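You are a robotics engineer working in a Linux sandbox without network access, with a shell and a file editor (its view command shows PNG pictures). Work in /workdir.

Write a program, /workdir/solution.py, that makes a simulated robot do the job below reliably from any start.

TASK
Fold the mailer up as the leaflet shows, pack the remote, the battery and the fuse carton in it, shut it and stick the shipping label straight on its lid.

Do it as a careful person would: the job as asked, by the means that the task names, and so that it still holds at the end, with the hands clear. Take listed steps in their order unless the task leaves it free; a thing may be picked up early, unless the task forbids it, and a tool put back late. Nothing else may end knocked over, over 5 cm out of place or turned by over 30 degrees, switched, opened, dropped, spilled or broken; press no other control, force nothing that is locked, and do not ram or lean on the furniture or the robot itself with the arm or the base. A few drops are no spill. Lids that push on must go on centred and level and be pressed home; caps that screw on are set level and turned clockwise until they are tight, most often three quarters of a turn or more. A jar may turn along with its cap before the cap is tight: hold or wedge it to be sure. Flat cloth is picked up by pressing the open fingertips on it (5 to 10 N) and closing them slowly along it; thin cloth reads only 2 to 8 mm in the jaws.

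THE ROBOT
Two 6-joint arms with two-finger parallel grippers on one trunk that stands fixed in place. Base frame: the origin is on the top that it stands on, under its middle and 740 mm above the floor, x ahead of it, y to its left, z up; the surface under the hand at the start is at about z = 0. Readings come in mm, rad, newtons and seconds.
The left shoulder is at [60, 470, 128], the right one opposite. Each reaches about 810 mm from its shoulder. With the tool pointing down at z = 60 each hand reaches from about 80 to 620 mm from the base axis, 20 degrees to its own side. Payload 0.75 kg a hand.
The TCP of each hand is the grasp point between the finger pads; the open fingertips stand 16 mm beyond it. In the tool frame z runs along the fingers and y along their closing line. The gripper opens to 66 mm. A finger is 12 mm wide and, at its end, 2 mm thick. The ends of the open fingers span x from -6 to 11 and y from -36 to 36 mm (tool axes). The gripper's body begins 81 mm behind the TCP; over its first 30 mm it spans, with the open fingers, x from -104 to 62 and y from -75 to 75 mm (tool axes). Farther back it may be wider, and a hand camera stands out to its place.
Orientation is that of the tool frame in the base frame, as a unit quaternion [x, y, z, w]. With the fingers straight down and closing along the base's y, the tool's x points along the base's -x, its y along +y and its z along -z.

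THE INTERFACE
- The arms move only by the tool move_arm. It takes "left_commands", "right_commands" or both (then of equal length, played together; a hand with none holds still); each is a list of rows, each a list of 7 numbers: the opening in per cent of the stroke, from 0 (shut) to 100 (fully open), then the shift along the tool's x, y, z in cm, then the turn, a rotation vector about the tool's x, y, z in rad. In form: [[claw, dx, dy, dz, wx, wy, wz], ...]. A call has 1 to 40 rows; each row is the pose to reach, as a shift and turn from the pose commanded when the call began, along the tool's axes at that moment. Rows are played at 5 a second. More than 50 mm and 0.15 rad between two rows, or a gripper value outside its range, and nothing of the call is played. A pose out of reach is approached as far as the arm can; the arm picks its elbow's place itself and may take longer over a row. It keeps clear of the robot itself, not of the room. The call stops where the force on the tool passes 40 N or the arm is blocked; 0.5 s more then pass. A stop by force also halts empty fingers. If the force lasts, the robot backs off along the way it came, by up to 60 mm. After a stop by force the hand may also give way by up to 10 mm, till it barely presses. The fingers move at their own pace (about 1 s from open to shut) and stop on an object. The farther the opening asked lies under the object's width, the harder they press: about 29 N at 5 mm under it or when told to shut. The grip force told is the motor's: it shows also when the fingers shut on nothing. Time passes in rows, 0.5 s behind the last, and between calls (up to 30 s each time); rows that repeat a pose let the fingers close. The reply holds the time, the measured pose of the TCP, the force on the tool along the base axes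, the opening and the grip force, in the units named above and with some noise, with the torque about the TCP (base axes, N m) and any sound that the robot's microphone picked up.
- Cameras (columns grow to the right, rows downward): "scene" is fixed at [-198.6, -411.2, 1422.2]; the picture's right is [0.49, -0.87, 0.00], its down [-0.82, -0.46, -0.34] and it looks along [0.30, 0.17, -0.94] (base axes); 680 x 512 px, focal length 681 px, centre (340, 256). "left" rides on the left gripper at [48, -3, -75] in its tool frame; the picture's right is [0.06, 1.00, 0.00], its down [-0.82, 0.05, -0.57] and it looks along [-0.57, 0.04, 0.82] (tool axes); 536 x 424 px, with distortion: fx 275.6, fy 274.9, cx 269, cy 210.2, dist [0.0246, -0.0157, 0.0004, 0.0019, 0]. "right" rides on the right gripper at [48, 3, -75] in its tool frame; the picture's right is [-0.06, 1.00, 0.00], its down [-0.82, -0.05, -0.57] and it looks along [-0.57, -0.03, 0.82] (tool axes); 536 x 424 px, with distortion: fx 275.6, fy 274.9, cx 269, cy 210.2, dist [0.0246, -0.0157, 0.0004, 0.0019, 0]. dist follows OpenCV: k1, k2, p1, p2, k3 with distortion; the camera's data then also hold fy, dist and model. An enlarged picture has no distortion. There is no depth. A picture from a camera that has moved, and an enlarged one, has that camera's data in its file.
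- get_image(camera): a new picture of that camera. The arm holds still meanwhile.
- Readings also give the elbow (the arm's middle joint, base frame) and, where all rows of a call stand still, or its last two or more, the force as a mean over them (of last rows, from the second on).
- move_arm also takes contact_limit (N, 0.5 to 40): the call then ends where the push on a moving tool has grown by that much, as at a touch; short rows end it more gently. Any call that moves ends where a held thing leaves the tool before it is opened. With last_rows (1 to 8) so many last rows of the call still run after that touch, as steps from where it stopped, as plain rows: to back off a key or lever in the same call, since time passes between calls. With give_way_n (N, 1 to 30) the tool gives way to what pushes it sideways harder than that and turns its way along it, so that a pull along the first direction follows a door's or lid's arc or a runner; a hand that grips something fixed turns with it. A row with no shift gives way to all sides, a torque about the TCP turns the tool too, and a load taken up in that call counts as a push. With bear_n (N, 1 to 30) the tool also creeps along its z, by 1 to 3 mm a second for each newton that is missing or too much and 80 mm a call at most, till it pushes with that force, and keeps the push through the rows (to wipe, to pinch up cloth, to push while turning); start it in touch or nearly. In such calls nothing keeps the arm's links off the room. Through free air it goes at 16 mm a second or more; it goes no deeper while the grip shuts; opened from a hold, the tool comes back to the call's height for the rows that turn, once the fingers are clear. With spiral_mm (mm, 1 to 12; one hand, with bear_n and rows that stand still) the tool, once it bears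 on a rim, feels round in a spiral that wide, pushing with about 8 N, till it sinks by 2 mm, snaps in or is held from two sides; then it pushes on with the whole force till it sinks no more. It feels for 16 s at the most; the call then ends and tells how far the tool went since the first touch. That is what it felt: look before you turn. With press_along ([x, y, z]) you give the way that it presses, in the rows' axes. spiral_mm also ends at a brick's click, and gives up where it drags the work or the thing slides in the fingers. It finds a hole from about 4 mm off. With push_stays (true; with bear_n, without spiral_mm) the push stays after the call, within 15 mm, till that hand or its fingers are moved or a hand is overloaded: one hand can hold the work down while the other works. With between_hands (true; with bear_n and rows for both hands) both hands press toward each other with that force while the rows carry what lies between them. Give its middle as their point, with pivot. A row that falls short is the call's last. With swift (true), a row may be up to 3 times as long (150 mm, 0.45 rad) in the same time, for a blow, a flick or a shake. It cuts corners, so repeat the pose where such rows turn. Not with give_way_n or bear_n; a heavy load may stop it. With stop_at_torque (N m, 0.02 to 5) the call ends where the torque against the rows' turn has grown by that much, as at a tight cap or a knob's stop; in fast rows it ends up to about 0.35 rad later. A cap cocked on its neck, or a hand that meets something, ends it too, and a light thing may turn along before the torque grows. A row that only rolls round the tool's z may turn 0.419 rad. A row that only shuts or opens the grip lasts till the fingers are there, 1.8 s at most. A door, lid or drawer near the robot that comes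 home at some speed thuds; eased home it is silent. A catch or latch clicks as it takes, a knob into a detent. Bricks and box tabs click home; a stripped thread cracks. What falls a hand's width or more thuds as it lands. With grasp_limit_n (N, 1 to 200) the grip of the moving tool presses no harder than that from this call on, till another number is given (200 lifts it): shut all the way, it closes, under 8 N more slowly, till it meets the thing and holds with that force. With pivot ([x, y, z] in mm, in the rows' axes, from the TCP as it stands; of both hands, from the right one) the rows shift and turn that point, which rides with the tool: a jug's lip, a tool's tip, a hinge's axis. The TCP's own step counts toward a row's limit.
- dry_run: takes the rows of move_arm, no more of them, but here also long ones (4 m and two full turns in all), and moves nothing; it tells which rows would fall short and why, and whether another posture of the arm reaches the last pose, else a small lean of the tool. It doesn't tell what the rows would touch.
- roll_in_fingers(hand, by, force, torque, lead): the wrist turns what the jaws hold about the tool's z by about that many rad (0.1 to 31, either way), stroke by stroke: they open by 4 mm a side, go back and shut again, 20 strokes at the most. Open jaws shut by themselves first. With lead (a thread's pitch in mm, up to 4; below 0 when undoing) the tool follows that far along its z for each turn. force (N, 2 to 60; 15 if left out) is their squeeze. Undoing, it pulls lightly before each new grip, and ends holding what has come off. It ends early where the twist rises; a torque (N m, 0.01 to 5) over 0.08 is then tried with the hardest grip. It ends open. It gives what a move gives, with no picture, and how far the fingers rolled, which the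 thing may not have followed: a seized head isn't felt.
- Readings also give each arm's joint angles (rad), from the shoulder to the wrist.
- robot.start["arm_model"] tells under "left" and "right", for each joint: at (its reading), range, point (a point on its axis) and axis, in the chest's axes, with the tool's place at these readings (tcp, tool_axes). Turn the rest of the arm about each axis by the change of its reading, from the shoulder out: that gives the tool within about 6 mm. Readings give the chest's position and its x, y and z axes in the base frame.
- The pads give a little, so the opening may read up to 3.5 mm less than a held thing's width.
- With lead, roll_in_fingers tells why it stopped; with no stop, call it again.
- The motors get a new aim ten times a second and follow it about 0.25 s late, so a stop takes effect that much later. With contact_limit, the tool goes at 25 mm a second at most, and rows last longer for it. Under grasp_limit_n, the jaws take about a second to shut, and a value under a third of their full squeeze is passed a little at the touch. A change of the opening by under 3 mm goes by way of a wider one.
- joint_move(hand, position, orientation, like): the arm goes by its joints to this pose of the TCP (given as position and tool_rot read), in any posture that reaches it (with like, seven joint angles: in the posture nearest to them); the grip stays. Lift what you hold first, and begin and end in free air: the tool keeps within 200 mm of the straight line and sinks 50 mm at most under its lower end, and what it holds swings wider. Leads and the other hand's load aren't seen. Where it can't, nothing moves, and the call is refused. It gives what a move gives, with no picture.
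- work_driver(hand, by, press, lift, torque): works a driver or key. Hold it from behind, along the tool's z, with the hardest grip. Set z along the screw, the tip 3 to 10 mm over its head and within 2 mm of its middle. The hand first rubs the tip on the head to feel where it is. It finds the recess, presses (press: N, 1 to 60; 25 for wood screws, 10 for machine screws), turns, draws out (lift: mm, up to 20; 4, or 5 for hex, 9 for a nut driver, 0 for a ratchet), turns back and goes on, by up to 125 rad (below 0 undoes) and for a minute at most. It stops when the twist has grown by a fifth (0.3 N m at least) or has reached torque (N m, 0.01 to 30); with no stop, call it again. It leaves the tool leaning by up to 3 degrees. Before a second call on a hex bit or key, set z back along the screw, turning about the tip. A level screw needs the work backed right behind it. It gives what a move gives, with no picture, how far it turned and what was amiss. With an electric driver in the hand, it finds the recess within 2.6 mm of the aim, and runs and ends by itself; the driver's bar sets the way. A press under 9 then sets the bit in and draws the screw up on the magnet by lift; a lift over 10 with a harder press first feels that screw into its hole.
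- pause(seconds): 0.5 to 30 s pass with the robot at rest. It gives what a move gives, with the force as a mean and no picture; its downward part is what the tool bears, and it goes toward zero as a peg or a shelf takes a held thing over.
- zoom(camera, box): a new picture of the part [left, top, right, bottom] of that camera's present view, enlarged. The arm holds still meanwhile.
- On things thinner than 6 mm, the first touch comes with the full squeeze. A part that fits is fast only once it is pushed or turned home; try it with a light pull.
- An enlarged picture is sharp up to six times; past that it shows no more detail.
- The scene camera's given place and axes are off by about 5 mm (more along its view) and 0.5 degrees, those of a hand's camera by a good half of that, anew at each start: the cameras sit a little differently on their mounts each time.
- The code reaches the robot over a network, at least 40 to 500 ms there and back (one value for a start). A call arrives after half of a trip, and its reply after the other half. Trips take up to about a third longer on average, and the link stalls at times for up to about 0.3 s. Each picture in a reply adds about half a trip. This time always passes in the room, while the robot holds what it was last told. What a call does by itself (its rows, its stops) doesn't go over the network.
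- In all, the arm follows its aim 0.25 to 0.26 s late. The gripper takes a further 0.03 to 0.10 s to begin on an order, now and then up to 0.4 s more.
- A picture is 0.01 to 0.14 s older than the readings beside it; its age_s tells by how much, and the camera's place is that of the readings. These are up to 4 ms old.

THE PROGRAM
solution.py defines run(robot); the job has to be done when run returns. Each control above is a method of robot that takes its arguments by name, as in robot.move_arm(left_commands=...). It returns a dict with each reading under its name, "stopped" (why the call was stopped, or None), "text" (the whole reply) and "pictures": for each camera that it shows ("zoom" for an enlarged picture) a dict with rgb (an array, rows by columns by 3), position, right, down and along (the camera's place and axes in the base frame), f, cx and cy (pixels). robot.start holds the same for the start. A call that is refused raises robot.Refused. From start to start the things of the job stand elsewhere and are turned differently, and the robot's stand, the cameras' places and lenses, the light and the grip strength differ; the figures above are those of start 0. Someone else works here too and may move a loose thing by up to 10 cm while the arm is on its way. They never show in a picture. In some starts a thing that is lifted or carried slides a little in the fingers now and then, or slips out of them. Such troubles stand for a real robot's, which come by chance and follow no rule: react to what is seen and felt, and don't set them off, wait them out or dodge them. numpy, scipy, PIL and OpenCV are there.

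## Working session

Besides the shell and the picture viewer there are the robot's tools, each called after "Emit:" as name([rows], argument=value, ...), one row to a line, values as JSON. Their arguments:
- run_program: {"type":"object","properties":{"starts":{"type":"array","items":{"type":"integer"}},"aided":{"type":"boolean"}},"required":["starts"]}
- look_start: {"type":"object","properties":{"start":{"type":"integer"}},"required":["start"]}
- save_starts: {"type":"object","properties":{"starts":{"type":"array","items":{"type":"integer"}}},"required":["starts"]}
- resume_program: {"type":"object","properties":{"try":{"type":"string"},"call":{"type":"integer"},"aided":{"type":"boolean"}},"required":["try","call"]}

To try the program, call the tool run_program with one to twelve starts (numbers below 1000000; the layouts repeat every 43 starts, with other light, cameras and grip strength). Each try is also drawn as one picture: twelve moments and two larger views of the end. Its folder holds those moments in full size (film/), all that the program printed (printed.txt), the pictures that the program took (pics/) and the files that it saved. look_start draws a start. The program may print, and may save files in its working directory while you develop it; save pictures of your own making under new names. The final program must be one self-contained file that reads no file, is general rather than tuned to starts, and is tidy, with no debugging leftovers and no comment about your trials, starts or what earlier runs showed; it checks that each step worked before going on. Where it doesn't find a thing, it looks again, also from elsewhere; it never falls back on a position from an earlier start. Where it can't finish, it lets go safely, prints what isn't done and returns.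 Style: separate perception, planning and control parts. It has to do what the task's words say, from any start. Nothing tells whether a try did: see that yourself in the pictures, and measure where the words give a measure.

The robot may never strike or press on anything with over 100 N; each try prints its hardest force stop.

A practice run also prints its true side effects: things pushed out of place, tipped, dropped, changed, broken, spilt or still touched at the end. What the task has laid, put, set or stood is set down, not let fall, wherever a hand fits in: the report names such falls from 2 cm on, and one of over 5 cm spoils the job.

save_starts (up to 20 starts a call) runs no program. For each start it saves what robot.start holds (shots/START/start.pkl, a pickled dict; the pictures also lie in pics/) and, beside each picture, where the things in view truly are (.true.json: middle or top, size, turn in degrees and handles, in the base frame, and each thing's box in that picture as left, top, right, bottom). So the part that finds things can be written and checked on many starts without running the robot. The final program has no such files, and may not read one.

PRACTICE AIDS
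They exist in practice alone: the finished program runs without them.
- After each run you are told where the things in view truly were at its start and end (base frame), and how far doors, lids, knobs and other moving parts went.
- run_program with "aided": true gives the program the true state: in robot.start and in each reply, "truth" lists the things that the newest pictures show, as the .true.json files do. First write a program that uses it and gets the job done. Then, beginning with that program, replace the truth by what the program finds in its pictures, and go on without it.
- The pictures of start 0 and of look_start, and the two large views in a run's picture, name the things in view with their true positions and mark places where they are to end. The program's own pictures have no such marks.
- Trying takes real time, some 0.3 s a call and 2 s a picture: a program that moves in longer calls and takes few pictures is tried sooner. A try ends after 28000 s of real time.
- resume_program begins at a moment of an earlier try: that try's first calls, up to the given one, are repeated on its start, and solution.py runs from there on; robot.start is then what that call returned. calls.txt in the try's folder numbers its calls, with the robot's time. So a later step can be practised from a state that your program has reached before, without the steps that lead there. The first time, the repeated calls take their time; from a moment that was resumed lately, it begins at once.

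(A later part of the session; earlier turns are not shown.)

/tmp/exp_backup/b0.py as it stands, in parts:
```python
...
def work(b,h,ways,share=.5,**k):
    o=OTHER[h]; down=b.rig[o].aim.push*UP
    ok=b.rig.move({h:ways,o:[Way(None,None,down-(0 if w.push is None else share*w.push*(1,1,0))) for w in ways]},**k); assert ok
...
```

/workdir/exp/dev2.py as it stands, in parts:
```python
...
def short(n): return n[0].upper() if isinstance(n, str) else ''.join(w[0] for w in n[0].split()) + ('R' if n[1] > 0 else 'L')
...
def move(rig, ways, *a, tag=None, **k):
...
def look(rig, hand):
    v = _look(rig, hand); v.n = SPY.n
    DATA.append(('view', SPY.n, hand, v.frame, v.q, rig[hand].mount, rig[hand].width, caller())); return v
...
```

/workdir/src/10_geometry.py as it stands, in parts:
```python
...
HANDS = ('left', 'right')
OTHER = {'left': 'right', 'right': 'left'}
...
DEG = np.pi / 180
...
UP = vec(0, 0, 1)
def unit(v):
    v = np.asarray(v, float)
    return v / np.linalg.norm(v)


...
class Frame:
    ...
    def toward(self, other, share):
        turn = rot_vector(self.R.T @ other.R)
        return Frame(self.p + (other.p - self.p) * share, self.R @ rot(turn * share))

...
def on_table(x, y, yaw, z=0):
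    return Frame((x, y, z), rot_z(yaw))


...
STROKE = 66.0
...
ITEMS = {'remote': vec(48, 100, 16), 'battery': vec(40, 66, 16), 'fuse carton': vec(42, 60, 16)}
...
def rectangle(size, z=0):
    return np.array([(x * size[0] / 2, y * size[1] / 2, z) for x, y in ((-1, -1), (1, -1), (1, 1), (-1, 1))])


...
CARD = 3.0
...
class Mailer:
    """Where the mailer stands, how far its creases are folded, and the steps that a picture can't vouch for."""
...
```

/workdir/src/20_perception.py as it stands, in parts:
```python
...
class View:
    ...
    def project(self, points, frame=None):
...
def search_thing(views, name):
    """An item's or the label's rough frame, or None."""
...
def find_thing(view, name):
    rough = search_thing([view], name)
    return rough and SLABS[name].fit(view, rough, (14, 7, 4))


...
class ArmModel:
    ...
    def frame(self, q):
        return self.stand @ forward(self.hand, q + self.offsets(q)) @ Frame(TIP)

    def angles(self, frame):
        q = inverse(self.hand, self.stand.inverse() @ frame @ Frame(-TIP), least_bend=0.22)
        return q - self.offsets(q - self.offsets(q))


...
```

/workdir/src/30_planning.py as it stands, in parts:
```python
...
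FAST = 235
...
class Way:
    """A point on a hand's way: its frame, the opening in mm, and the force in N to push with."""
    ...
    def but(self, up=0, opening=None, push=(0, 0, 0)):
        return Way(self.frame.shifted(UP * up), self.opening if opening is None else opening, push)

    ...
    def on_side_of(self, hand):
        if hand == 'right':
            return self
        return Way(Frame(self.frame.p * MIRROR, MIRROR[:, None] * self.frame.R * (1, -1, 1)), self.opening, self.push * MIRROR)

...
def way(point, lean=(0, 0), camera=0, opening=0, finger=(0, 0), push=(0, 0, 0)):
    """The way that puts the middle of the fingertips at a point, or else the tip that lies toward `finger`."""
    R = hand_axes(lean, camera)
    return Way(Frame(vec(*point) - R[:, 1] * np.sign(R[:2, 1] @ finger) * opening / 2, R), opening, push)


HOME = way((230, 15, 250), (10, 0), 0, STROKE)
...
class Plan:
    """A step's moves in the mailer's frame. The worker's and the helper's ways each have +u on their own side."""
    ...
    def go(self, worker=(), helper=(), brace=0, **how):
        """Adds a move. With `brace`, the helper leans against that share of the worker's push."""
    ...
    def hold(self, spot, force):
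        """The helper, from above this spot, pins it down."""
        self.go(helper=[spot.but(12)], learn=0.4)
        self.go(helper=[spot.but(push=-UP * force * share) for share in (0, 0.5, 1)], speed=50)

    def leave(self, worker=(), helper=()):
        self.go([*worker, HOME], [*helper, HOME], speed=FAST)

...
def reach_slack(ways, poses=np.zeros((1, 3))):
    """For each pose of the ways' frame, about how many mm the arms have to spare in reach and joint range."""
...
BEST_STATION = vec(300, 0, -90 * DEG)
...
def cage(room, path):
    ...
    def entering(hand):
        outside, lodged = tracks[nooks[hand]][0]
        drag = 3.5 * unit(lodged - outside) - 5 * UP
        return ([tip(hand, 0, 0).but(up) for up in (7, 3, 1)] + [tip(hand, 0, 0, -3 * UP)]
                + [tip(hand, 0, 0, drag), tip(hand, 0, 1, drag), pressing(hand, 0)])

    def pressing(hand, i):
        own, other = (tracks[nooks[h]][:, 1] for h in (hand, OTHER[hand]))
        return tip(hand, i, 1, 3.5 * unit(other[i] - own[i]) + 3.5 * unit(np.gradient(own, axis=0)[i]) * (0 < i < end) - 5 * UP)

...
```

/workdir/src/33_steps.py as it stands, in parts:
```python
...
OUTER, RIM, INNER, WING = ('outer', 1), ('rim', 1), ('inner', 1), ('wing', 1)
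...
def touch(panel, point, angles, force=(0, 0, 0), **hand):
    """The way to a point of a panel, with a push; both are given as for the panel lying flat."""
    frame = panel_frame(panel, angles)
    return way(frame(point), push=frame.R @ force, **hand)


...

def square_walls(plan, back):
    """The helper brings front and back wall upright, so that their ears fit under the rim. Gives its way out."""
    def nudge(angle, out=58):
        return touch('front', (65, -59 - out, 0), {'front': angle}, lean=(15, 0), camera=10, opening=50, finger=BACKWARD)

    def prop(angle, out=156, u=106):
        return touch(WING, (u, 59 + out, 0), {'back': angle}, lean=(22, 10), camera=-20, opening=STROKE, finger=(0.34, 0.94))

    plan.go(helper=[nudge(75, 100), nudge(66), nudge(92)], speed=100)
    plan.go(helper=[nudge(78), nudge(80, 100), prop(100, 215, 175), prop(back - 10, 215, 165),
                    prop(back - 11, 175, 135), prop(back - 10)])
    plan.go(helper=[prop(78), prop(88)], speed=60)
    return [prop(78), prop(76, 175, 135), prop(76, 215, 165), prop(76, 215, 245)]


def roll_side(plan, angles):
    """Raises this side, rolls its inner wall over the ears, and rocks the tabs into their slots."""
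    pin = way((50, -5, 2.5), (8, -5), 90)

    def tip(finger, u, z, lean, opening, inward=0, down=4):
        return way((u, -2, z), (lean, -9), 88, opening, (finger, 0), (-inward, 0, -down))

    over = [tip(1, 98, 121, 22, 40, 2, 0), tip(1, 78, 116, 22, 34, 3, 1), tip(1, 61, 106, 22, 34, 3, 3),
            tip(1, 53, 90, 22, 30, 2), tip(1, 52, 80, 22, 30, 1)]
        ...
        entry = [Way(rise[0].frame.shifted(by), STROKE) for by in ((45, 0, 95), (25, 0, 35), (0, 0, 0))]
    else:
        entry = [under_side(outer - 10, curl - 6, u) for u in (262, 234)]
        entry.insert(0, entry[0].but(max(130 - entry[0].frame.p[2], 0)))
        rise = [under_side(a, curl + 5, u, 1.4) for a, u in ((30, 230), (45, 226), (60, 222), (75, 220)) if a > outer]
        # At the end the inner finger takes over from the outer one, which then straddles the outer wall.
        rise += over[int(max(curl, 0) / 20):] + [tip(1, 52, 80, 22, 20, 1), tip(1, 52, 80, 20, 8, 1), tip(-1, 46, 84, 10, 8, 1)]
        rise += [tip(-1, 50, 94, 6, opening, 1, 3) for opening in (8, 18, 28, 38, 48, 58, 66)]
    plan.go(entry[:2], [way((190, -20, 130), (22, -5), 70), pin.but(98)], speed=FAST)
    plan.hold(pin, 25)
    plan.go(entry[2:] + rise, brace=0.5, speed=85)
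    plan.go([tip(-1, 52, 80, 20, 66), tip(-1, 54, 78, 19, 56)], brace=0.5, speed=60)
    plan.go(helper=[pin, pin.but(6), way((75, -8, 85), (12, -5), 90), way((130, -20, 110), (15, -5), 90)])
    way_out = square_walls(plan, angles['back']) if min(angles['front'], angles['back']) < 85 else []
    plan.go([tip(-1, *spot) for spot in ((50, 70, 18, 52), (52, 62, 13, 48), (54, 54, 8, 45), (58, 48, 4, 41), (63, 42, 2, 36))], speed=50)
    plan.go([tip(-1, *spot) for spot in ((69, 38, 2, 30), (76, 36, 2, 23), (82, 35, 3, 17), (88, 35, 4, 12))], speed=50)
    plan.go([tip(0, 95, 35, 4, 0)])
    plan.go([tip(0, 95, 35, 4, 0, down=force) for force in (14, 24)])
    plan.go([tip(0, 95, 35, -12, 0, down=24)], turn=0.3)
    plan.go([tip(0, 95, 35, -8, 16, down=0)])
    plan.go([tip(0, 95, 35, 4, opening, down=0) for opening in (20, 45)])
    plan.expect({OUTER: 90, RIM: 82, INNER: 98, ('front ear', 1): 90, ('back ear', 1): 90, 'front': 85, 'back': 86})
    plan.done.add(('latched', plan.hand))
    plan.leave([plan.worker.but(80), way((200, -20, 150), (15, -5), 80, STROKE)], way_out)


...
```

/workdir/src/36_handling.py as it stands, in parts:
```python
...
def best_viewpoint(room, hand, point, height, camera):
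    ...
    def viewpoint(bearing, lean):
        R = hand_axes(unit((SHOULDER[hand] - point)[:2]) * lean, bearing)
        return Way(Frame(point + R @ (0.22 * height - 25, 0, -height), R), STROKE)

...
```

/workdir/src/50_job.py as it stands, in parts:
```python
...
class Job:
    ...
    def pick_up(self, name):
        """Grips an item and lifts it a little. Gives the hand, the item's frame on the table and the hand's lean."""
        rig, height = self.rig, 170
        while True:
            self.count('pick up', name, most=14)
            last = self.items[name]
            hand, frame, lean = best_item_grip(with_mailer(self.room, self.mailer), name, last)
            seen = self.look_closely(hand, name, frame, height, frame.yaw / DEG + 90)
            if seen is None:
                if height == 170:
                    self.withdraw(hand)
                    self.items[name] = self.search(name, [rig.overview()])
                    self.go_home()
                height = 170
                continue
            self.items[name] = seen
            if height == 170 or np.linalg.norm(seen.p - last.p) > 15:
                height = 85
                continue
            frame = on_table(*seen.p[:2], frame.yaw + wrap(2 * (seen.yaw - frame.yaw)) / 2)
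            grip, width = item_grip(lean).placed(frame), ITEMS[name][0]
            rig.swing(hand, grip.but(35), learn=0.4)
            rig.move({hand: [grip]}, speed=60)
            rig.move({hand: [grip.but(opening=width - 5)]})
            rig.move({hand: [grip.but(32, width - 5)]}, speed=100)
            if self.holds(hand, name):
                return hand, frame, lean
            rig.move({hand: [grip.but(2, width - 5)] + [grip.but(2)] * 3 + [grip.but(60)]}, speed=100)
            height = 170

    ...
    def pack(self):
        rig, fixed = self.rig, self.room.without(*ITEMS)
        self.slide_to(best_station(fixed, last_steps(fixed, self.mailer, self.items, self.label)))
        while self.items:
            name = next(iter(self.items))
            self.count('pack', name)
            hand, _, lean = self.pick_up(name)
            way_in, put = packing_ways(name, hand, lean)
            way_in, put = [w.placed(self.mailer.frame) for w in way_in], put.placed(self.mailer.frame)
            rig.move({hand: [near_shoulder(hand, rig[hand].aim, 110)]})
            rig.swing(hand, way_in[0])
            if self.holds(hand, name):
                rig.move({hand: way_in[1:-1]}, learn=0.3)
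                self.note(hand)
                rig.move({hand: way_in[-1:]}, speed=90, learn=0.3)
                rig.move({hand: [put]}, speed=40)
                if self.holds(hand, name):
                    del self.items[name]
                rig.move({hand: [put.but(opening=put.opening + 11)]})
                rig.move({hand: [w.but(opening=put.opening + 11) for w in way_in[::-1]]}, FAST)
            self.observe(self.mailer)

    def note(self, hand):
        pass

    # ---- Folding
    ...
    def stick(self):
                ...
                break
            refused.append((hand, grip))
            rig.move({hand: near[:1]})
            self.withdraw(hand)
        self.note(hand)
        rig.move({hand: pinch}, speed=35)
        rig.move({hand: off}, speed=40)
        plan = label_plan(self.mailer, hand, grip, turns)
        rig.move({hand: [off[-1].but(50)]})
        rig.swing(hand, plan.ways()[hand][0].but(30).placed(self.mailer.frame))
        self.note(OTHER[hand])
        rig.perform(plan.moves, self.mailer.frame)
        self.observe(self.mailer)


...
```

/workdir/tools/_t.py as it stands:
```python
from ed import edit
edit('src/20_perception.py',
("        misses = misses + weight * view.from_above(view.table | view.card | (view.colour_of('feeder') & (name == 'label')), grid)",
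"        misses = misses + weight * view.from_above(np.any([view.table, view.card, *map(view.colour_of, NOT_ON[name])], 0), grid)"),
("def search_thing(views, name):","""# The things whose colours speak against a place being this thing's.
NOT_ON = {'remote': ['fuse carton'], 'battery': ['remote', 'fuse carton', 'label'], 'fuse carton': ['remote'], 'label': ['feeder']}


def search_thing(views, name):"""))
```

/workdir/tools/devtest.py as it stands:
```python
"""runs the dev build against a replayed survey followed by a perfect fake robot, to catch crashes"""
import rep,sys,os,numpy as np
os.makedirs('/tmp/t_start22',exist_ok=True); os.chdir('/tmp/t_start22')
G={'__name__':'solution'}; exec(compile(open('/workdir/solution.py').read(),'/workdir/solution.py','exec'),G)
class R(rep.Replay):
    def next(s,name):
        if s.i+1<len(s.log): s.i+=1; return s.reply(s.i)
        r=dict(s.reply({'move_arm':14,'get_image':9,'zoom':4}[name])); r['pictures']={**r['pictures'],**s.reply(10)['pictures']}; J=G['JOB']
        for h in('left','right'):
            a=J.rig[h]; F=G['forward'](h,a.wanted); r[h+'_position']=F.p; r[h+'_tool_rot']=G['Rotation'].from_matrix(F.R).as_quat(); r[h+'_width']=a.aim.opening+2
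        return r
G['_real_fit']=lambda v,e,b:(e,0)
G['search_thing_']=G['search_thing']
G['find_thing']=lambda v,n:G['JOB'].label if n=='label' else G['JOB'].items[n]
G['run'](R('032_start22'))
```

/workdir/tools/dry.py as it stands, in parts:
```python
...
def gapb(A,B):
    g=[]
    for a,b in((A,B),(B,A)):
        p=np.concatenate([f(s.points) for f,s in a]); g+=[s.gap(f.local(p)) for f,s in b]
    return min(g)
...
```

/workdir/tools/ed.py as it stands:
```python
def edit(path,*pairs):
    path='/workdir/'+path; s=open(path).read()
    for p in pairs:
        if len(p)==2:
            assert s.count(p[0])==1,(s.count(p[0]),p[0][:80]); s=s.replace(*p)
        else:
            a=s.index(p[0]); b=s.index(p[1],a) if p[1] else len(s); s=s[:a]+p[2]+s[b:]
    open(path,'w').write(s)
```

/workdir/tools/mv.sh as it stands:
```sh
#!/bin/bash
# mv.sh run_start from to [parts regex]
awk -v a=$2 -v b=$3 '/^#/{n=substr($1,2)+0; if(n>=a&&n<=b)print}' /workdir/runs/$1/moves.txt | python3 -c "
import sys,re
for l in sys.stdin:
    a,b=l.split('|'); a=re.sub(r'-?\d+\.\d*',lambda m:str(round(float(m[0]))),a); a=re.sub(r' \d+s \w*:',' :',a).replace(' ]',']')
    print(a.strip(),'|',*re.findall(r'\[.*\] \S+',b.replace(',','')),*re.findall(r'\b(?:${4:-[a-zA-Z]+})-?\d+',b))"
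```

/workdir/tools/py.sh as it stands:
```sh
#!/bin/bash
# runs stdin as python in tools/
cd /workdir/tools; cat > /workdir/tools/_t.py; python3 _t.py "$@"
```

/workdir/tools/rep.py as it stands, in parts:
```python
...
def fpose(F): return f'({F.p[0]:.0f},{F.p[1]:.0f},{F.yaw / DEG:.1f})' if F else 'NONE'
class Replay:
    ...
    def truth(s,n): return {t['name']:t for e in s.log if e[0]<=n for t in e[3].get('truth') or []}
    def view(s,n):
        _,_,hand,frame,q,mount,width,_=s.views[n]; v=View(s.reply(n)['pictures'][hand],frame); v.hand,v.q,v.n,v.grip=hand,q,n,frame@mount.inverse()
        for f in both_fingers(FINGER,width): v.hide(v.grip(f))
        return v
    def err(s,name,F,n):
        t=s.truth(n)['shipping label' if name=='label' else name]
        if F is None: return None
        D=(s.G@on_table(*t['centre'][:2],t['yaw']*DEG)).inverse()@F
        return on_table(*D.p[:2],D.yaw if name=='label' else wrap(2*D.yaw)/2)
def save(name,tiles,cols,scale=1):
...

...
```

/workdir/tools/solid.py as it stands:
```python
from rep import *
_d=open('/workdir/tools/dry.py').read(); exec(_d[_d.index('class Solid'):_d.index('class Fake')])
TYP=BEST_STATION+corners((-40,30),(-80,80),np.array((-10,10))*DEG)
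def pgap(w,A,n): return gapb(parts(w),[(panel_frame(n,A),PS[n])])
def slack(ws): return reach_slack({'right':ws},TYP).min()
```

```bash
cd /workdir && cat exp/b2.py | cut -c1-220; ls runs/027_start65; grep -v '^ *$' runs/027_start65/printed.txt | cut -c1-200 | head -40
```

```text
O,T,I=('outer',1),('rim',1),('inner',1)
def S(b,h,a,c,T_=0,o=66,lean=22,f=1,r=228,v=0):
    p,n=on(I,(r,v,0),{O:a,T:c/2,I:c/2},(0,0,T_)); return b.way(h,p,(lean,-8*min(1,a/45)),90,o,(f,0),n)
def prelift(b,h):
    rig=b.rig; o=OTHER[h]; s=SIDE[h]; fw=b.angles['front']
    G=lambda a,z,op,f=0:b.way(o,on('front',(26,-59-50,1.5),{'front':a})[0]+UP*z,(8,0),0,op,push=(0,0,-f))
    rig.move({o:[b.way(o,(150,-70,110),(15,0),20,40),G(fw,55,40),G(fw,0,40)],h:[b.way(h,(256,-25,z),(20,0),90,66,(1,0)) for z in (100,40,8)]})
    b.mv(o,G(90,0,25)); b.mv(o,G(90,0,0)); b.mv(o,G(90,30,0),speed=60); b.sh('held',o)
    b.mv(h,S(b,h,4,0,r=238,v=-25),speed=60)
    rig.move({o:[G(90,15,0),G(90,0,0,6),G(90,0,0,7)],h:[S(b,h,a,5,t,r=r,v=-25) for a,t,r in((15,1,234),(30,1.5,230),(45,1.5,228),(60,1.5,228))]},speed=70); b.sh('bent',o,h); wait(rig,1)
    rig.move({o:G(90,0,0),h:[S(b,h,40,0),S(b,h,20,0,r=240)]}); b.mv(o,G(90,0,30)); b.mv(o,G(90,55,30)); track(b,{('outer',s):18,('rim',s):0,('inner',s):0}); b.sh('let')
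def roll(b,h,first=True):
    rig=b.rig; o=OTHER[h]; s=SIDE[h]
    def P(f,u,z,lean,op,fu=0,fz=0): return b.way(h,(u,-2,z),(lean,-9),88,op,(f,0),(fu,0,fz))
    b.mv(o,b.way(o,(50,-8,100),(8,-5),90,0)); hold(b,o,50,-5,(8,-5),90,z=60); b.angles['outer',s]=0
    work(b,h,[S(b,h,x,5,1.4,r=r) for x,r in ((30,230),(45,226),(60,222),(75,220))]+[P(1,98,121,22,40,-2),P(1,78,116,22,34,-3,-1),P(1,61,106,22,34,-3,-3),P(1,53,90,22,30,-2,-4),P(1,52,80,22,30,-1,-4)],speed=90); b.sh('ove
    work(b,h,[P(1,52,80,22,20,-1,-4),P(1,52,80,20,8,-1,-4),P(-1,46,84,10,8,-1,-4)]+[P(-1,50,94,6,op,-1,-3) for op in (8,18,28,38,48,58,66)],speed=80); b.sh('wide',h)
    work(b,h,[P(-1,52,80,20,66,0,-4),P(-1,54,78,19,56,0,-4)],speed=60); b.sh('astride',h); rig.look(h)
    unhold(rig,o,6); b.mv(o,[b.way(o,(75,-8,85),(12,-5),90,0),b.way(o,(130,-20,110),(15,-5),90,0)]); b.sh('alone',h)
    N=lambda a,r=58:b.way(o,on('front',(65,-59-r,0),{'front':a})[0],(15,0),10,50,(0,-1))
    B=lambda a,r=156,u=106:b.way(o,on(('wing',1),(u,59+r,0),{'back':a})[0],(22,10),-20,66,(.34,.94))
    if first:
        b.mv(o,[N(75,100),N(68),N(92)],speed=100); b.mv(o,[N(78),N(80,100)],speed=100); b.sh('front',o)
        b.mv(o,[B(100,215,175),B(58,215,165),B(56,175,135),B(60,156,106)]); b.angles['back']=90; b.mv(o,[B(75),B(92)],speed=60); b.sh('back',o)
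        track(b)
    for w in ([(50,70,18,52),(52,62,13,48),(54,54,8,45),(58,48,4,41),(63,42,2,36)],[(69,38,2,30),(76,36,2,23),(82,35,3,17),(88,35,4,12)]):
        b.mv(h,[P(-1,*x,0,-4) for x in w],speed=50); b.sh(f'c',h); track(b)
    C=lambda lean,op,f=0:b.way(h,(95,-2,35),(lean,-9),88,op,None,(0,0,-f))
    for k in range(3):
        b.mv(h,C(4,0,4)); b.sh('pinch',h)
        b.mv(h,[C(4,0,14),C(4,0,24)]); b.sh('press',h)
        b.mv(h,C(-12,0,24),turn=.3); b.sh('tilt',h); track(b,{('rim',s):90})
        b.mv(h,C(-8,16,0)); b.mv(h,C(4,16,0)); b.sh('loose',h)
        if b.angles['rim',s]>86: break
    b.mv(h,Way(None,45)); b.sh('open',h); rig.look(h)
    if first: b.mv(o,[B(78),B(76,175,135),B(76,215,165),B(76,215,245)]); b.mv(o,b.way(o,(230,-20,130),(15,-5),-20,40))
    unhold(rig,h,80); b.mv(h,b.way(h,(200,-20,110),(15,-5),90,66)); snap(rig,b.M,(0,0,40),160); track(b,{('inner',s):90,'back':88,'front':88}); b.sh('end')
calls.txt
film
film.png
log.pkl
pics
printed.txt
solution.py
#77 held: r[ 26.5 -59.5 76.3] e[ 0.5 -0.5 -5.2] F[ 1 -1 -4] w2 | M[248, 42, 14] -90 t11 bw=67 fw=79 lbe=86 lfe=81 rfe=79
#79 bent: r[ 28.2 -60.7 51.7] e[ 2.2 -1.7 0.2] F[5 0 6] w2 l[-128.7 -26.9 127.5] e[ 0.9 -1.1 -0.3] F[-6 -3 -2] w66 | M[249, 40, 2] -91 t0 bw=67 fw=89 lbe=86 lfe=86 liw=8 llw=-12 low=52 lwt=14 rfe=79
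#84 let: | M[250, 41, 2] -91 t0 bw=67 fw=82 lbe=86 lfe=81 liw=1 llw=-12 low=25 lwt=6 rfe=79
#88 over: l[-38.  -1.5 83.8] e[ 0.1 0.4 -1.9] F[0 1 7] w30 | M[250, 41, 2] -91 t0 bw=67 fw=80 lbe=102 lfe=98 liw=26 low=92 lwt=60 rbe=-1 rfe=79
#89 wide: l[-82.6 -3.7 87.8] e[ 0.2 -0.9 -2.6] F[6 3 2] w66 | M[250, 41, 2] -91 t0 bw=67 fw=80 lbe=86 lfe=87 liw=26 low=81 lwt=58 rbe=-1 rfe=79
#90 astride: l[-82.  -3.1 67.7] e[-1.5 -0.9 -1.1] F[-4 -3 4] w56 | M[250, 41, 2] -91 t0 bw=67 fw=80 lbe=89 lfe=88 liw=37 low=82 lwt=60 rbe=-1 rfe=79
#93 alone: l[-81.6 -2.9 67.7] e[-1.2 -0.7 -1. ] F[2 1 2] w56 | M[250, 41, 2] -91 t0 bw=67 fw=80 lbe=90 lfe=88 liw=37 llw=-12 low=82 lwt=60 rfe=79
#95 front: r[ 60.7 -55.  97.5] e[-0.1 -1.8 -3.3] F[ 0 0 -5] w50 | M[251, 41, 2] -90 t0 bw=66 fw=84 lbe=90 lfe=88 liw=38 llw=-12 low=82 lwt=60 rfe=79
#97 back: r[ 96.9 24.8 164.9] e[ 0.3 -0.1 -2. ] F[-6 6 1] w66 | M[241, 44, 2] -97 t0 fw=83 lbe=89 lfe=89 liw=36 llw=-12 low=86 lwt=58 l=2 rlw=6 tf=-1
#98 c: l[-81.1 -3.1 38.8] e[-0.1 -0.5 -2.5] F[-5 -3 1] w36 | M[239, 43, 2] -98 t0 bw=83 fw=83 lbe=90 lfe=90 liw=64 low=90 lwt=78 l=1 rlw=6 tf=-1
#99 c: l[-94.  -3.5 33.4] e[-0. -1.3 -1.2] F[6 3 2] w12 | M[239, 43, 2] -97 t0 fw=83 lbe=90 lfe=90 liw=104 llw=-12 low=90 lwt=71 l=1 rlw=6 tf=-1
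#100 pinch: l[-95.9 -3.3 32.1] e[-0.9 -1.3 -2.9] F[4 3 0] w8 | M[239, 43, 4] -97 t2 fw=83 lbe=90 lfe=90 liw=108 llw=-12 low=90 lwt=72 l=1 rlw=6 tf=-1
#101 press: l[-96.5 -4.1 31.9] e[-1.5 -2.1 -3.1] F[ 1 1 14] w8 | M[238, 43, 6] -97 t3 bw=83 fw=83 lbe=90 lfe=90 liw=107 llw=-12 low=90 lwt=73 l=1 rlw=6
   >> 102 ['heard: click, click']
#102 tilt: l[-96.6 -5.2 30.7] e[-1.6 -3.2 -4.3] F[-8 -4 14] w12 | M[238, 42, 2] -96 t0 bw=84 fw=83 lbe=90 lfe=90 liw=100 low=90 lwt=80 l=1 rlw=6 tf=-1
#104 loose: l[-94.8 -1.8 33.5] e[ 0.2 0.2 -1.5] F[ 6 3 -2] w16 | M[238, 42, 2] -96 t0 fw=83 lbe=90 lfe=90 liw=101 llw=-12 low=90 lwt=79 l=1 rlw=6 tf=-1
#105 pinch: l[-94.9 -2.  33.4] e[ 0.1 0. -1.6] F[3 2 0] w9 | M[238, 41, 3] -96 t1 fw=83 lbe=90 lfe=90 liw=101 llw=-12 low=90 lwt=79 l=1 rlw=6 tf=-1
#106 press: l[-95.3 -1.9 33.2] e[-0.3 0.1 -1.8] F[-2 0 20] w8 | M[238, 41, 4] -96 t1 fw=83 lbe=90 lfe=90 liw=101 llw=-12 low=90 lwt=79 l=1 rlw=6 tf=-1
#107 tilt: l[-95.3 -3.3 32.1] e[-0.3 -1.3 -2.9] F[-9 -1 17] w12 | M[239, 40, 2] -95 t0 fw=83 lbe=90 lfe=90 liw=100 llw=-12 low=90 lwt=80 l=3 rlw=6 tf=-1
#109 loose: l[-95.1 -2.3 33.8] e[-0.1 -0.3 -1.2] F[6 3 0] w16 | M[239, 39, 2] -97 t0 fw=83 lbe=90 lfe=90 liw=103 llw=-12 low=90 lwt=76 l=1 rlw=6 tf=-1
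#110 pinch: l[-95.  -2.4 33.8] e[-0. -0.4 -1.2] F[2 1 4] w9 | M[240, 39, 3] -96 t1 fw=83 lbe=90 lfe=90 liw=104 llw=-12 low=90 lwt=77 l=2 rlw=6 tf=-1
#111 press: l[-95.2 -2.3 33.8] e[-0.2 -0.3 -1.2] F[-1 2 21] w9 | M[240, 39, 3] -96 t1 fw=83 lbe=90 lfe=90 liw=104 llw=-12 low=90 lwt=77 l=2 rlw=6 tf=-1
#112 tilt: l[-95.2 -3.8 32.5] e[-0.2 -1.8 -2.5] F[-11 -3 18] w12 | M[240, 38, 2] -95 t0 fw=83 lbe=90 lfe=90 liw=102 llw=-12 low=90 lwt=78 l=4 rlw=6 tf=-1
#114 loose: l[-96.  -3.1 32.5] e[-1. -1.1 -2.5] F[ 7 3 -1] w16 | M[241, 38, 2] -98 t0 fw=83 lbe=90 lfe=90 liw=103 llw=-12 low=90 lwt=76 l=1 rlw=6 tf=-1
#115 open: l[-95.9 -3.  32.6] e[-0.9 -1. -2.4] F[ 7 3 -1] w45 | M[241, 38, 2] -98 t0 fw=83 lbe=90 lfe=90 liw=103 llw=-12 low=90 lwt=76 l=1 rlw=6 tf=-1
#122 end: | M[241, 38, 2] -98 t0 lbe=90 lfe=90 liw=103 llw=-12 low=90 lwt=76 rfe=79 rlw=6
SAVED half65 at call 122
#127 ear: r[66.5 29.8 27.5] e[0.2 1.2 0.9] F[ 7 -4 1] w0 | M[243, 40, 2] -96 t0 bw=82 fw=83 lbe=90 lfe=90 liw=104 low=90 rbe=130 rfe=79 rlw=98
#130 rest: | M[243, 40, 2] -96 t0 bw=83 fw=83 lbe=90 lfe=90 liw=104 low=90 lwt=76 rbe=74 rlw=55
#136 held: l[-26.5 -57.3 78.9] e[-0.5 1.7 -2.6] F[ 0 -1 -4] w2 | M[245, 40, 25] -96 t3 bw=83 fw=88 lbe=90 lfe=90 liw=104 low=90 lwt=76
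#138 bent: l[-26.7 -61.  52. ] e[-0.7 -2.  0.5] F[-4 -1 5] w2 r[129.8 -25.7 126.9] e[ 0.2 0.2 -0.8] F[ 7 1 -2] w66 | M[244, 39, 2] -96 t0 fw=88 lfe=90 liw=104 low=90 lwt=76 rfe=86 riw=8 rlw=55 row=54 
#143 let: | M[244, 39, 2] -96 t0 fw=88 lfe=90 liw=104 low=90 lwt=76 rbe=74 rfe=80 riw=1 row=26 rwt=1
#147 over: r[39.1 -1.2 82. ] e[ 1.  0.8 -3.6] F[-1 1 5] w30 | M[244, 39, 2] -96 t0 fw=87 lbe=90 lfe=90 liw=104 low=90 lwt=76 rfe=89 riw=12 row=87 rwt=80
#148 wide: r[83.7 -3.1 87.1] e[ 0.9 -0.2 -3.3] F[-8 2 2] w66 | M[244, 39, 2] -96 t0 lbe=90 lfe=90 liw=104 low=90 lwt=76 rfe=89 riw=7 rlw=76 row=82 rwt=75
#149 astride: r[82.7 -3.1 66.4] e[ 2.2 -0.9 -2.4] F[ 4 -1 3] w56 | M[244, 39, 2] -96 t0 lbe=90 lfe=90 liw=104 low=90 lwt=76 rbe=87 rfe=88 riw=11 row=79 rwt=88
#152 alone: r[82.7 -3.1 66.5] e[ 2.3 -0.9 -2.3] F[ 1 -2 0] w56 | M[244, 39, 2] -96 t0 lfe=90 liw=104 low=90 lwt=76 rbe=87 rfe=88 riw=11 rlw=76 row=79 rwt=88
#153 c: r[82.1 -3.1 38.4] e[ 1.2 -0.6 -2.9] F[ 7 -1 0] w36 | M[244, 40, 2] -96 t0 fw=87 lfe=90 liw=104 low=90 lwt=76 rbe=89 rfe=89 riw=59 row=88 rwt=87
#154 c: r[94.9 -3.2 33.3] e[ 0.9 -1. -1.2] F[-8 1 3] w14 | M[244, 36, 2] -96 t0 lfe=90 liw=104 low=90 lwt=76 rbe=89 rfe=90 riw=97 rlw=84 row=89 rwt=75
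#155 pinch: r[95.2 -3. 33.7] e[ 0.2 -1. -1.3] F[-9 1 3] w11 | M[245, 33, 2] -96 t0 lfe=90 liw=104 low=90 lwt=76 rbe=90 rfe=90 riw=107 rlw=83 row=90 rwt=70
#156 press: r[95.3 -3.3 33.4] e[ 0.3 -1.3 -1.6] F[-5 1 21] w10 | M[245, 33, 2] -96 t0 lfe=90 liw=104 low=90 lwt=76 rbe=90 rfe=90 riw=107 rlw=83 row=90 rwt=70
```

```bash
cd /workdir && tools/mv.sh 036_start49 66 83 'F|B|L|T|wL|beR|beL' | sed 's/ e\[[^]]*\]//g' | cut -c1-150; tools/mv.sh 036_start49 113 123 'F|B|oR|rR|iR|beR|feR' | sed 's/ e\[[^]]*\]//g'| cut -c1-150;  grep -v '^ *$' runs/027_start65/printed.txt | cut -c1-200 | sed -n 41,46p
```

```text
#66 :1105 l[-47 -62 48] F[1 0 3] w39 r[59 98 29] F[-1 1 2] w0 | [305 62 2] -85 F84
#67 :1106 r[58 98 15] F[-1 1 2] w0 | [305 62 2] -85 F84
#68 :1106 r[59 98 3] F[-4 3 16] w0 | [305 62 2] -85 F84
#69 :1107 l[-46 -63 49] F[-1 -1 -1] w2 | [305 61 2] -85 F86
#71 :1108 l[-46 8 123] F[-6 -4 -1] w2 | [323 63 45] -85 F84 B45
#72 :1109 l[-46 -39 86] F[4 3 0] w2 | [309 61 21] -85 F86 B19
#73 :1110 r[222 11 72] F[-4 4 0] w66 | [310 61 21] -85 F86 B18
#74 :1111 l[-47 -62 49] F[6 2 0] w2 | [308 62 2] -85 F84 B17
#75 :1112 r[220 9 15] F[1 0 2] w66 | [307 62 2] -85 F84 B17
#76 :1112 r[221 10 5] F[-5 3 18] w66 | [307 62 2] -85 F84 B17
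#77 :1113 l[-47 -62 49] F[-1 -1 -1] w40 | [307 62 2] -85 F84 B17
#78 :1114 l[-46 -68 100] F[-1 1 -4] w40 | [307 62 2] -85 F84 B17
#79 :1120 l[-101 217 30] F[1 1 2] w66 | [307 62 2] -85 F84 B17
#81 :1121 l[-93 -104 93] F[-4 1 4] w66 r[221 10 5] F[0 0 23] w66 | [305 62 2] -84 F77 B142 L10 T-24 beR-12 wL25
#82 :1122 l[-92 73 165] F[-4 -5 -2] w66 r[221 10 5] F[-1 0 23] w66 | [305 62 2] -84 F77 B80 T-10 wL11
#83 :1124 l[-231 14 249] F[2 4 3] w66 r[232 17 252] F[4 -5 -4] w66 | [305 62 2] -84 F77 B80 T-10 wL11
#114 :1164 r[225 -26 20] F[0 1 3] w66 l[-27 -73 49] F[2 0 3] w40 | [304 60 2] -84 F74 B63 beR77 feR82
#115 :1167 l[-25 -62 51] F[-6 -3 0] w25 | [307 59 2] -84 F76 B63 beR77 feR82
#116 :1167 l[-25 -60 51] F[-5 -2 1] w2 | [305 59 2] -85 F89 B64 beR77 feR82
#117 :1167 l[-26 -59 79] F[0 0 -5] w2 | [304 61 16] -84 F76 B65 beR77 feR82
#118 :1168 r[208 -24 22] F[7 -4 2] w66 | [304 61 16] -84 F76 B65 beR77 feR82
#120 :1169 r[130 -25 129] F[0 1 0] w66 l[-27 -60 51] F[-2 -1 6] w2 | [304 62 2] -84 F89 B65 oR54 rR8 iR7 beR77 feR86
#121 :1171 r[228 -1 52] F[-4 4 -2] w66 l[-26 -60 51] F[2 1 0] w2 | [305 61 2] -83 F89 B65 oR24 beR77 feR82
#122 :1172 l[-26 -60 51] F[0 1 1] w30 | [305 61 2] -84 F85 B65 oR24 beR77 feR82
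#123 :1174 r[232 16 252] F[3 -4 -4] w66 l[-230 14 249] F[-2 -4 -3] w66 | [305 61 2] -84 F85 B65 beR77 feR82
   >> 157 ['heard: click, click']
#157 tilt: r[96.9 -3.6 31.8] e[ 1.9 -1.6 -3.2] F[12 -2 16] w13 | M[246, 33, 2] -97 t0 fw=87 lfe=90 liw=104 low=90 lwt=76 rbe=90 rfe=90 riw=100 row=90 rwt=80
#159 loose: r[96.1 -2.7 31.3] e[ 1.1 -0.7 -3.7] F[-7 1 -1] w16 | M[249, 31, 2] -95 t0 fw=87 lfe=90 liw=104 low=90 lwt=76 rbe=90 rfe=90 riw=98 row=90 rwt=81
#160 pinch: r[96.5 -2.3 31.6] e[ 1.5 -0.3 -3.4] F[-1 0 0] w9 | M[253, 29, 4] -98 t1 fw=87 lfe=90 liw=104 low=90 lwt=76 rbe=90 rfe=90 riw=99 row=90 rwt=82
#161 press: r[96.8 -2.5 31.3] e[ 1.8 -0.5 -3.7] F[-2 1 18] w8 | M[253, 29, 5] -98 t2 fw=87 lfe=90 liw=104 low=90 lwt=76 rbe=90 rfe=90 riw=99 row=90 rwt=82
#162 tilt: r[97.5 -3.1 30.3] e[ 2.5 -1.1 -4.7] F[11 -1 15] w13 | M[254, 29, 2] -98 t0 fw=87 lfe=90 liw=104 low=90 lwt=76 rbe=90 rfe=90 riw=96 row=90 rwt=84
```

```bash
cd /workdir/tools && ./py.sh <<'E'
from ed import edit
edit('src/33_steps.py',
("def square_walls(plan, back):","def roll_side(",'''def pull_upright(plan, role, wall, start):
    """One hand pinches a wall's ear and draws it down, so that the wall stands square. Gives the ways to let go."""
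    ear, end = (wall + ' ear', 1), 1 if wall == 'back' else -1

    def grip(angle, opening, turned=88):
        return touch(ear, (138, end * 89, CARD / 2), {wall: angle, ear: turned}, lean=(6, -15 - 6 * end), camera=88, opening=opening)

    plan.go(**{role: [grip(85, 34, 80).but(62), grip(start, 34, 80)]})
    plan.go(**{role: [grip(start, 0, 80)]})
    plan.go(**{role: [grip((start + 90) / 2, 0), grip(91, 0).but(push=-3 * UP)]}, speed=40)
    return [grip(90, 12), grip(90, 26), grip(88, 26), grip(85, 26).but(62)]


'''),
("    plan.go(entry[:2], [way((190, -20, 130)","    plan.go([tip(-1, *spot) for spot in ((50, 70",'''    first, aside = angles['outer', -1] < 70, way((190, -20, 130), (15, -10), 80)
    plan.go([aside.but(opening=34)], [aside, pin.but(98)], speed=FAST)
    plan.hold(pin, 25)
    for wall in ('front', 'back'):
        if angles[wall] < 77 and curl <= 62:
            plan.go(pull_upright(plan, 'worker', wall, angles[wall]))
    plan.go(entry[:2], speed=FAST)
    plan.go(entry[2:] + rise, brace=0.5, speed=85)
    plan.go([tip(-1, 52, 80, 20, 66), tip(-1, 50, 78, 19, 56)], brace=0.5, speed=60)
    plan.go(helper=[pin, pin.but(6), way((70, -8, 90), (8, -8), 90)] + [aside] * (not first))
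    way_out = []
    if first:
        plan.go(helper=pull_upright(plan, 'helper', 'front', 82))
        way_out = pull_upright(plan, 'helper', 'back', 79) + [aside]
'''),
("plan.leave([plan.worker.but(80), way((200, -20, 150), (15, -5), 80, STROKE)], way_out)","plan.leave([plan.worker.but(80), aside.but(20, STROKE)], way_out)"))
E
./py.sh <<'E'
from rep import *
tiles=[]
for d,n in (('036_start47',20),('036_start47',22),('036_start46',22),('036_start49',22),('036_start51',22),('036_start51',35)):
    R=Replay(d); v=R.view(n); name='battery' if n==35 else 'remote'
    rough=search_thing([v],name); F=find_thing(v,name); print(d,n,fpose(R.err(name,rough,n)),fpose(R.err(name,F,n)))
    t=R.truth(n)[name]; T=R.G@on_table(*t['centre'][:2],t['yaw']*DEG); im=np.ascontiguousarray(np.clip(v.rgb*1.3*(0.6+0.4*v.free[...,None]),0,255).astype('u1'))
    for X,c in ((T,(255,0,0)),(F,(0,255,255))):
        for z in (0,16):
            if X: cv2.polylines(im,[v.project(X(rectangle(ITEMS[name],z))).astype('i4')],True,c,1)
    tiles.append(im)
print(t)
save('/tmp/a.png',tiles,3,0.8)
E
```

```text
036_start47 20 (2,1,2.1) (1,-2,0.8)
036_start47 22 (2,-4,2.1) NONE
036_start46 22 (2,3,-1.8) (1,-4,-0.2)
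036_start49 22 (1,-3,-2.9) (-1,-5,1.0)
036_start51 22 (-1,-3,1.8) (0,3,0.6)
036_start51 35 (-2,-3,-0.2) (-1,-3,-0.2)
{'name': 'battery', 'centre': [175.0, 257.0, 8.0], 'size': [40.0, 66.0, 16.0], 'yaw': -135.0, 'tilt': 0, 'foot_top_z': [0.0, 16.0]}
```

View /tmp/a.png

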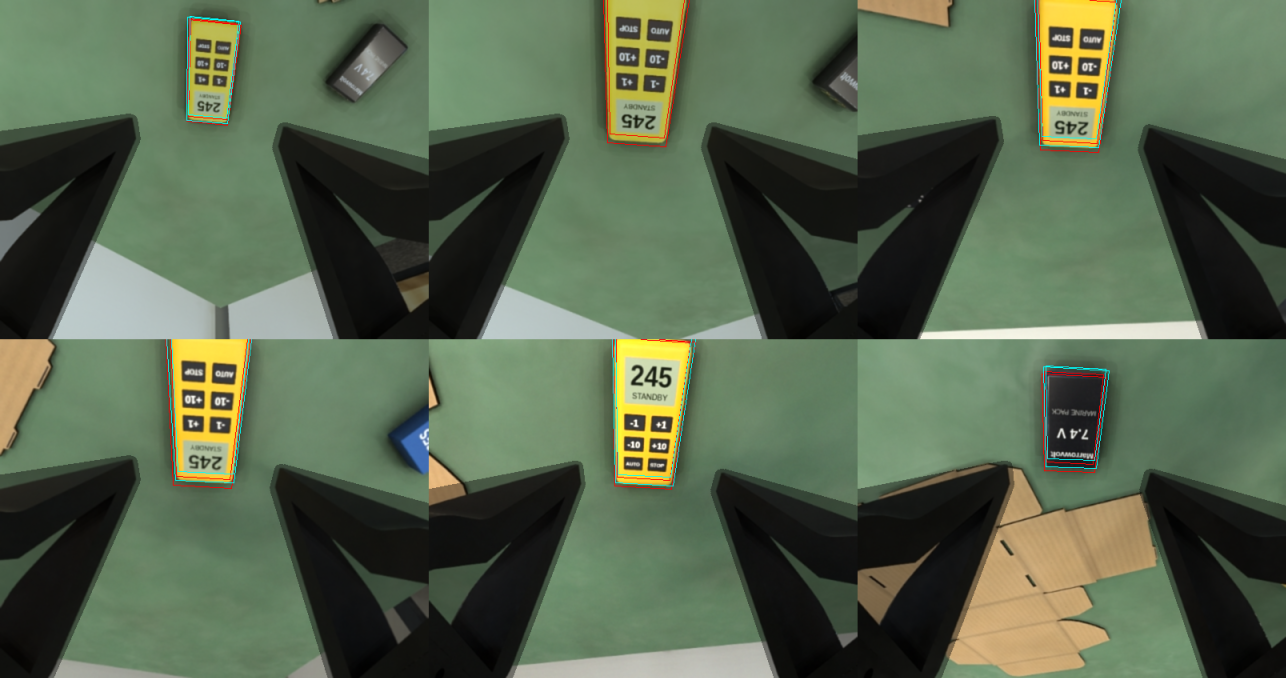

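```bash
cd /workdir/tools && ./py.sh <<'E'
from ed import edit
edit('src/36_handling.py',("(0.22 * height - 25, 0, -height)","(0.1 * height + 12, 0, -height)"))
edit('src/50_job.py',("                height = 85\n","                height = 90\n"))
E
./py.sh <<'E'
from solid import *
A={'front':85,'back':65,OUTER:24,**{(e,s):80 for e in('front ear','back ear') for s in(1,-1)}}
M=Mailer(on_table(*BEST_STATION),A)
p=Plan('right'); roll_side(p,M.angles); now={h:HOME.on_side_of(h) for h in HANDS}; back=65
for i,(ways,how) in enumerate(p.moves):
    g=[];o={}
    for k in range(max(map(len,ways.values()))):
        new={**now,**{h:w[k] for h,w in ways.items() if k<len(w)}}
        for t in (.25,.5,.75,1):
            W={h:Way(now[h].frame.toward(new[h].frame,t),new[h].opening) for h in HANDS}; g.append(gapb(*map(parts,W.values())))
            for h in ways:
                for n in ('lid',('wing',1),('wing',-1),'front'): o[short(n)]=min(o.get(short(n),99),pgap(W[h],{**A,'back':90,('wing',1):11,('wing',-1):11},n))
        now=new
    print(i,''.join(h[0] for h in ways),'hands',round(min(g)),'slack',round(reach_slack(ways,TYP).min()),{k:round(v) for k,v in o.items() if v<12})
E
cd ..; tools/mv.sh 036_start46 47 49 ZZ; tools/mv.sh 036_start46 57 60 ZZ;  tools/mv.sh 036_start49 33 36 ZZ
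```

```text
0 rl hands 111 slack 31 {'L': 10, 'wL': 10}
1 l hands 103 slack 58 {'L': 10, 'wL': 9}
2 l hands 129 slack 60 {'L': 10, 'wL': 10}
3 r hands 23 slack 63 {'L': 4, 'wR': -3}
4 r hands 23 slack 63 {'L': 4, 'wR': -3}
5 r hands 17 slack 56 {'L': 3, 'wR': -1}
6 r hands 17 slack 57 {'L': 12, 'wR': 6}
7 r hands 71 slack -29 {}
8 rl hands 10 slack -28 {'L': 10, 'wR': 9, 'wL': 10}
9 rl hands 26 slack 29 {'L': 10, 'wR': 5, 'wL': 10}
10 l hands 26 slack 59 {'L': 10, 'wL': 10}
11 l hands 47 slack 76 {}
12 l hands 56 slack 77 {}
13 l hands 51 slack 77 {}
14 l hands 50 slack 77 {}
15 l hands 56 slack 59 {'L': 8, 'wL': 0}
16 l hands 58 slack 59 {'L': 8, 'wL': 0}
17 l hands 52 slack 56 {'L': 10, 'wL': 2}
18 r hands 37 slack 40 {'wR': 7}
19 r hands 39 slack 70 {'wR': 7}
20 r hands 54 slack 80 {'wR': 6}
21 r hands 55 slack 80 {'wR': 6}
22 r hands 27 slack 34 {'wR': 8}
23 r hands 29 slack 48 {'wR': 11}
24 r hands 42 slack 80 {'wR': 6}
25 rl hands 53 slack 31 {'L': 11, 'wR': 7, 'wL': 6}
#47 98s slide l[-168 -76 14] e[-4 -2 -2] F[1 1 3] w0 r[164 75 15] e[0 0 -1] F[0 0 2] w0 | [204 -16 2] -108
#48 100s slide l[-154 -65 0] e[-1 0 0] F[-1 -1 0] w0 r[155 63 0] e[1 -1 0] F[3 0 0] w0 | [204 -17 2] -109
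#49 102s slide l[-173 -61 -1] e[0 0 0] F[-3 0 2] w0 r[114 107 1] e[0 0 0] F[-4 5 4] w0 | [236 2 2] -101
#57 125s slide l[-163 -77 132] e[1 -2 2] F[3 3 1] w0 r[167 71 125] e[3 -4 -5] F[0 1 2] w0 | [236 -4 2] -102
#58 127s slide l[-161 -79 16] e[3 -4 0] F[1 0 2] w0 r[166 70 13] e[2 -5 -3] F[-1 0 3] w0 | [236 -4 2] -102
#59 130s slide l[-153 -66 0] e[0 -2 0] F[-3 -3 0] w0 r[154 64 1] e[0 -1 1] F[2 0 1] w0 | [236 -7 2] -103
#60 134s slide l[-176 -56 -1] e[0 0 -1] F[3 2 -1] w0 r[70 164 1] e[0 -5 1] F[10 -5 12] w0 | [302 34 2] -84
#33 61s slide l[-165 -76 15] e[-1 -1 -1] F[1 0 3] w0 r[166 73 15] e[2 -2 -1] F[0 1 3] w0 | [259 -40 2] -114
#34 63s slide l[-155 -65 -1] e[-2 -1 -1] F[-3 -2 0] w0 r[153 63 1] e[-1 -1 1] F[2 0 1] w0 | [257 -41 2] -115
#35 67s slide l[-211 -135 -1] e[-2 0 -1] F[2 3 0] w0 r[-14 129 -1] e[-1 -5 -1] F[8 -1 6] w0 | [303 61 2] -85
#36 70s slide l[-211 -134 131] e[-1 1 1] F[0 1 -4] w0 r[-15 135 128] e[-2 1 -2] F[0 -1 -3] w0 | [304 60 2] -84
```

```bash
cd /workdir/tools && ./py.sh <<'E'
from ed import edit
edit('src/30_planning.py',("drag = 3.5 * unit","drag = 4.3 * unit"),("+ 3.5 * unit(np.gradient","+ 4.7 * unit(np.gradient"))
edit('src/50_job.py',("    def note(self, hand):\n        pass\n","    def note(self, hand):\n        self.rig.look(hand)\n"),
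("        rig.move({hand: [off[-1].but(50)]})\n","        rig.move({hand: [off[-1].but(50)]})\n        self.note(hand)\n"),
("        self.note(OTHER[hand])\n","        self.note(hand)\n        self.note(OTHER[hand])\n"),
("                rig.move({hand: [w.but(opening=put.opening + 11) for w in way_in[::-1]]}, FAST)\n","""                rig.move({hand: [w.but(opening=put.opening + 11) for w in way_in[:1:-1]]}, FAST)
                self.note(hand)
                rig.move({hand: [w.but(opening=put.opening + 11) for w in way_in[1::-1]]}, FAST)
"""))
E
cd ..
./mk.sh exp/dev2.py exp/m.py && cd tools && timeout 500 python3 devtest.py | grep -v '^$' | tail -3; tail -1 /tmp/t_start22/out.txt | cut -c1-200
```

```text
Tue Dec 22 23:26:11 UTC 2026
END 14s real 35s 
```

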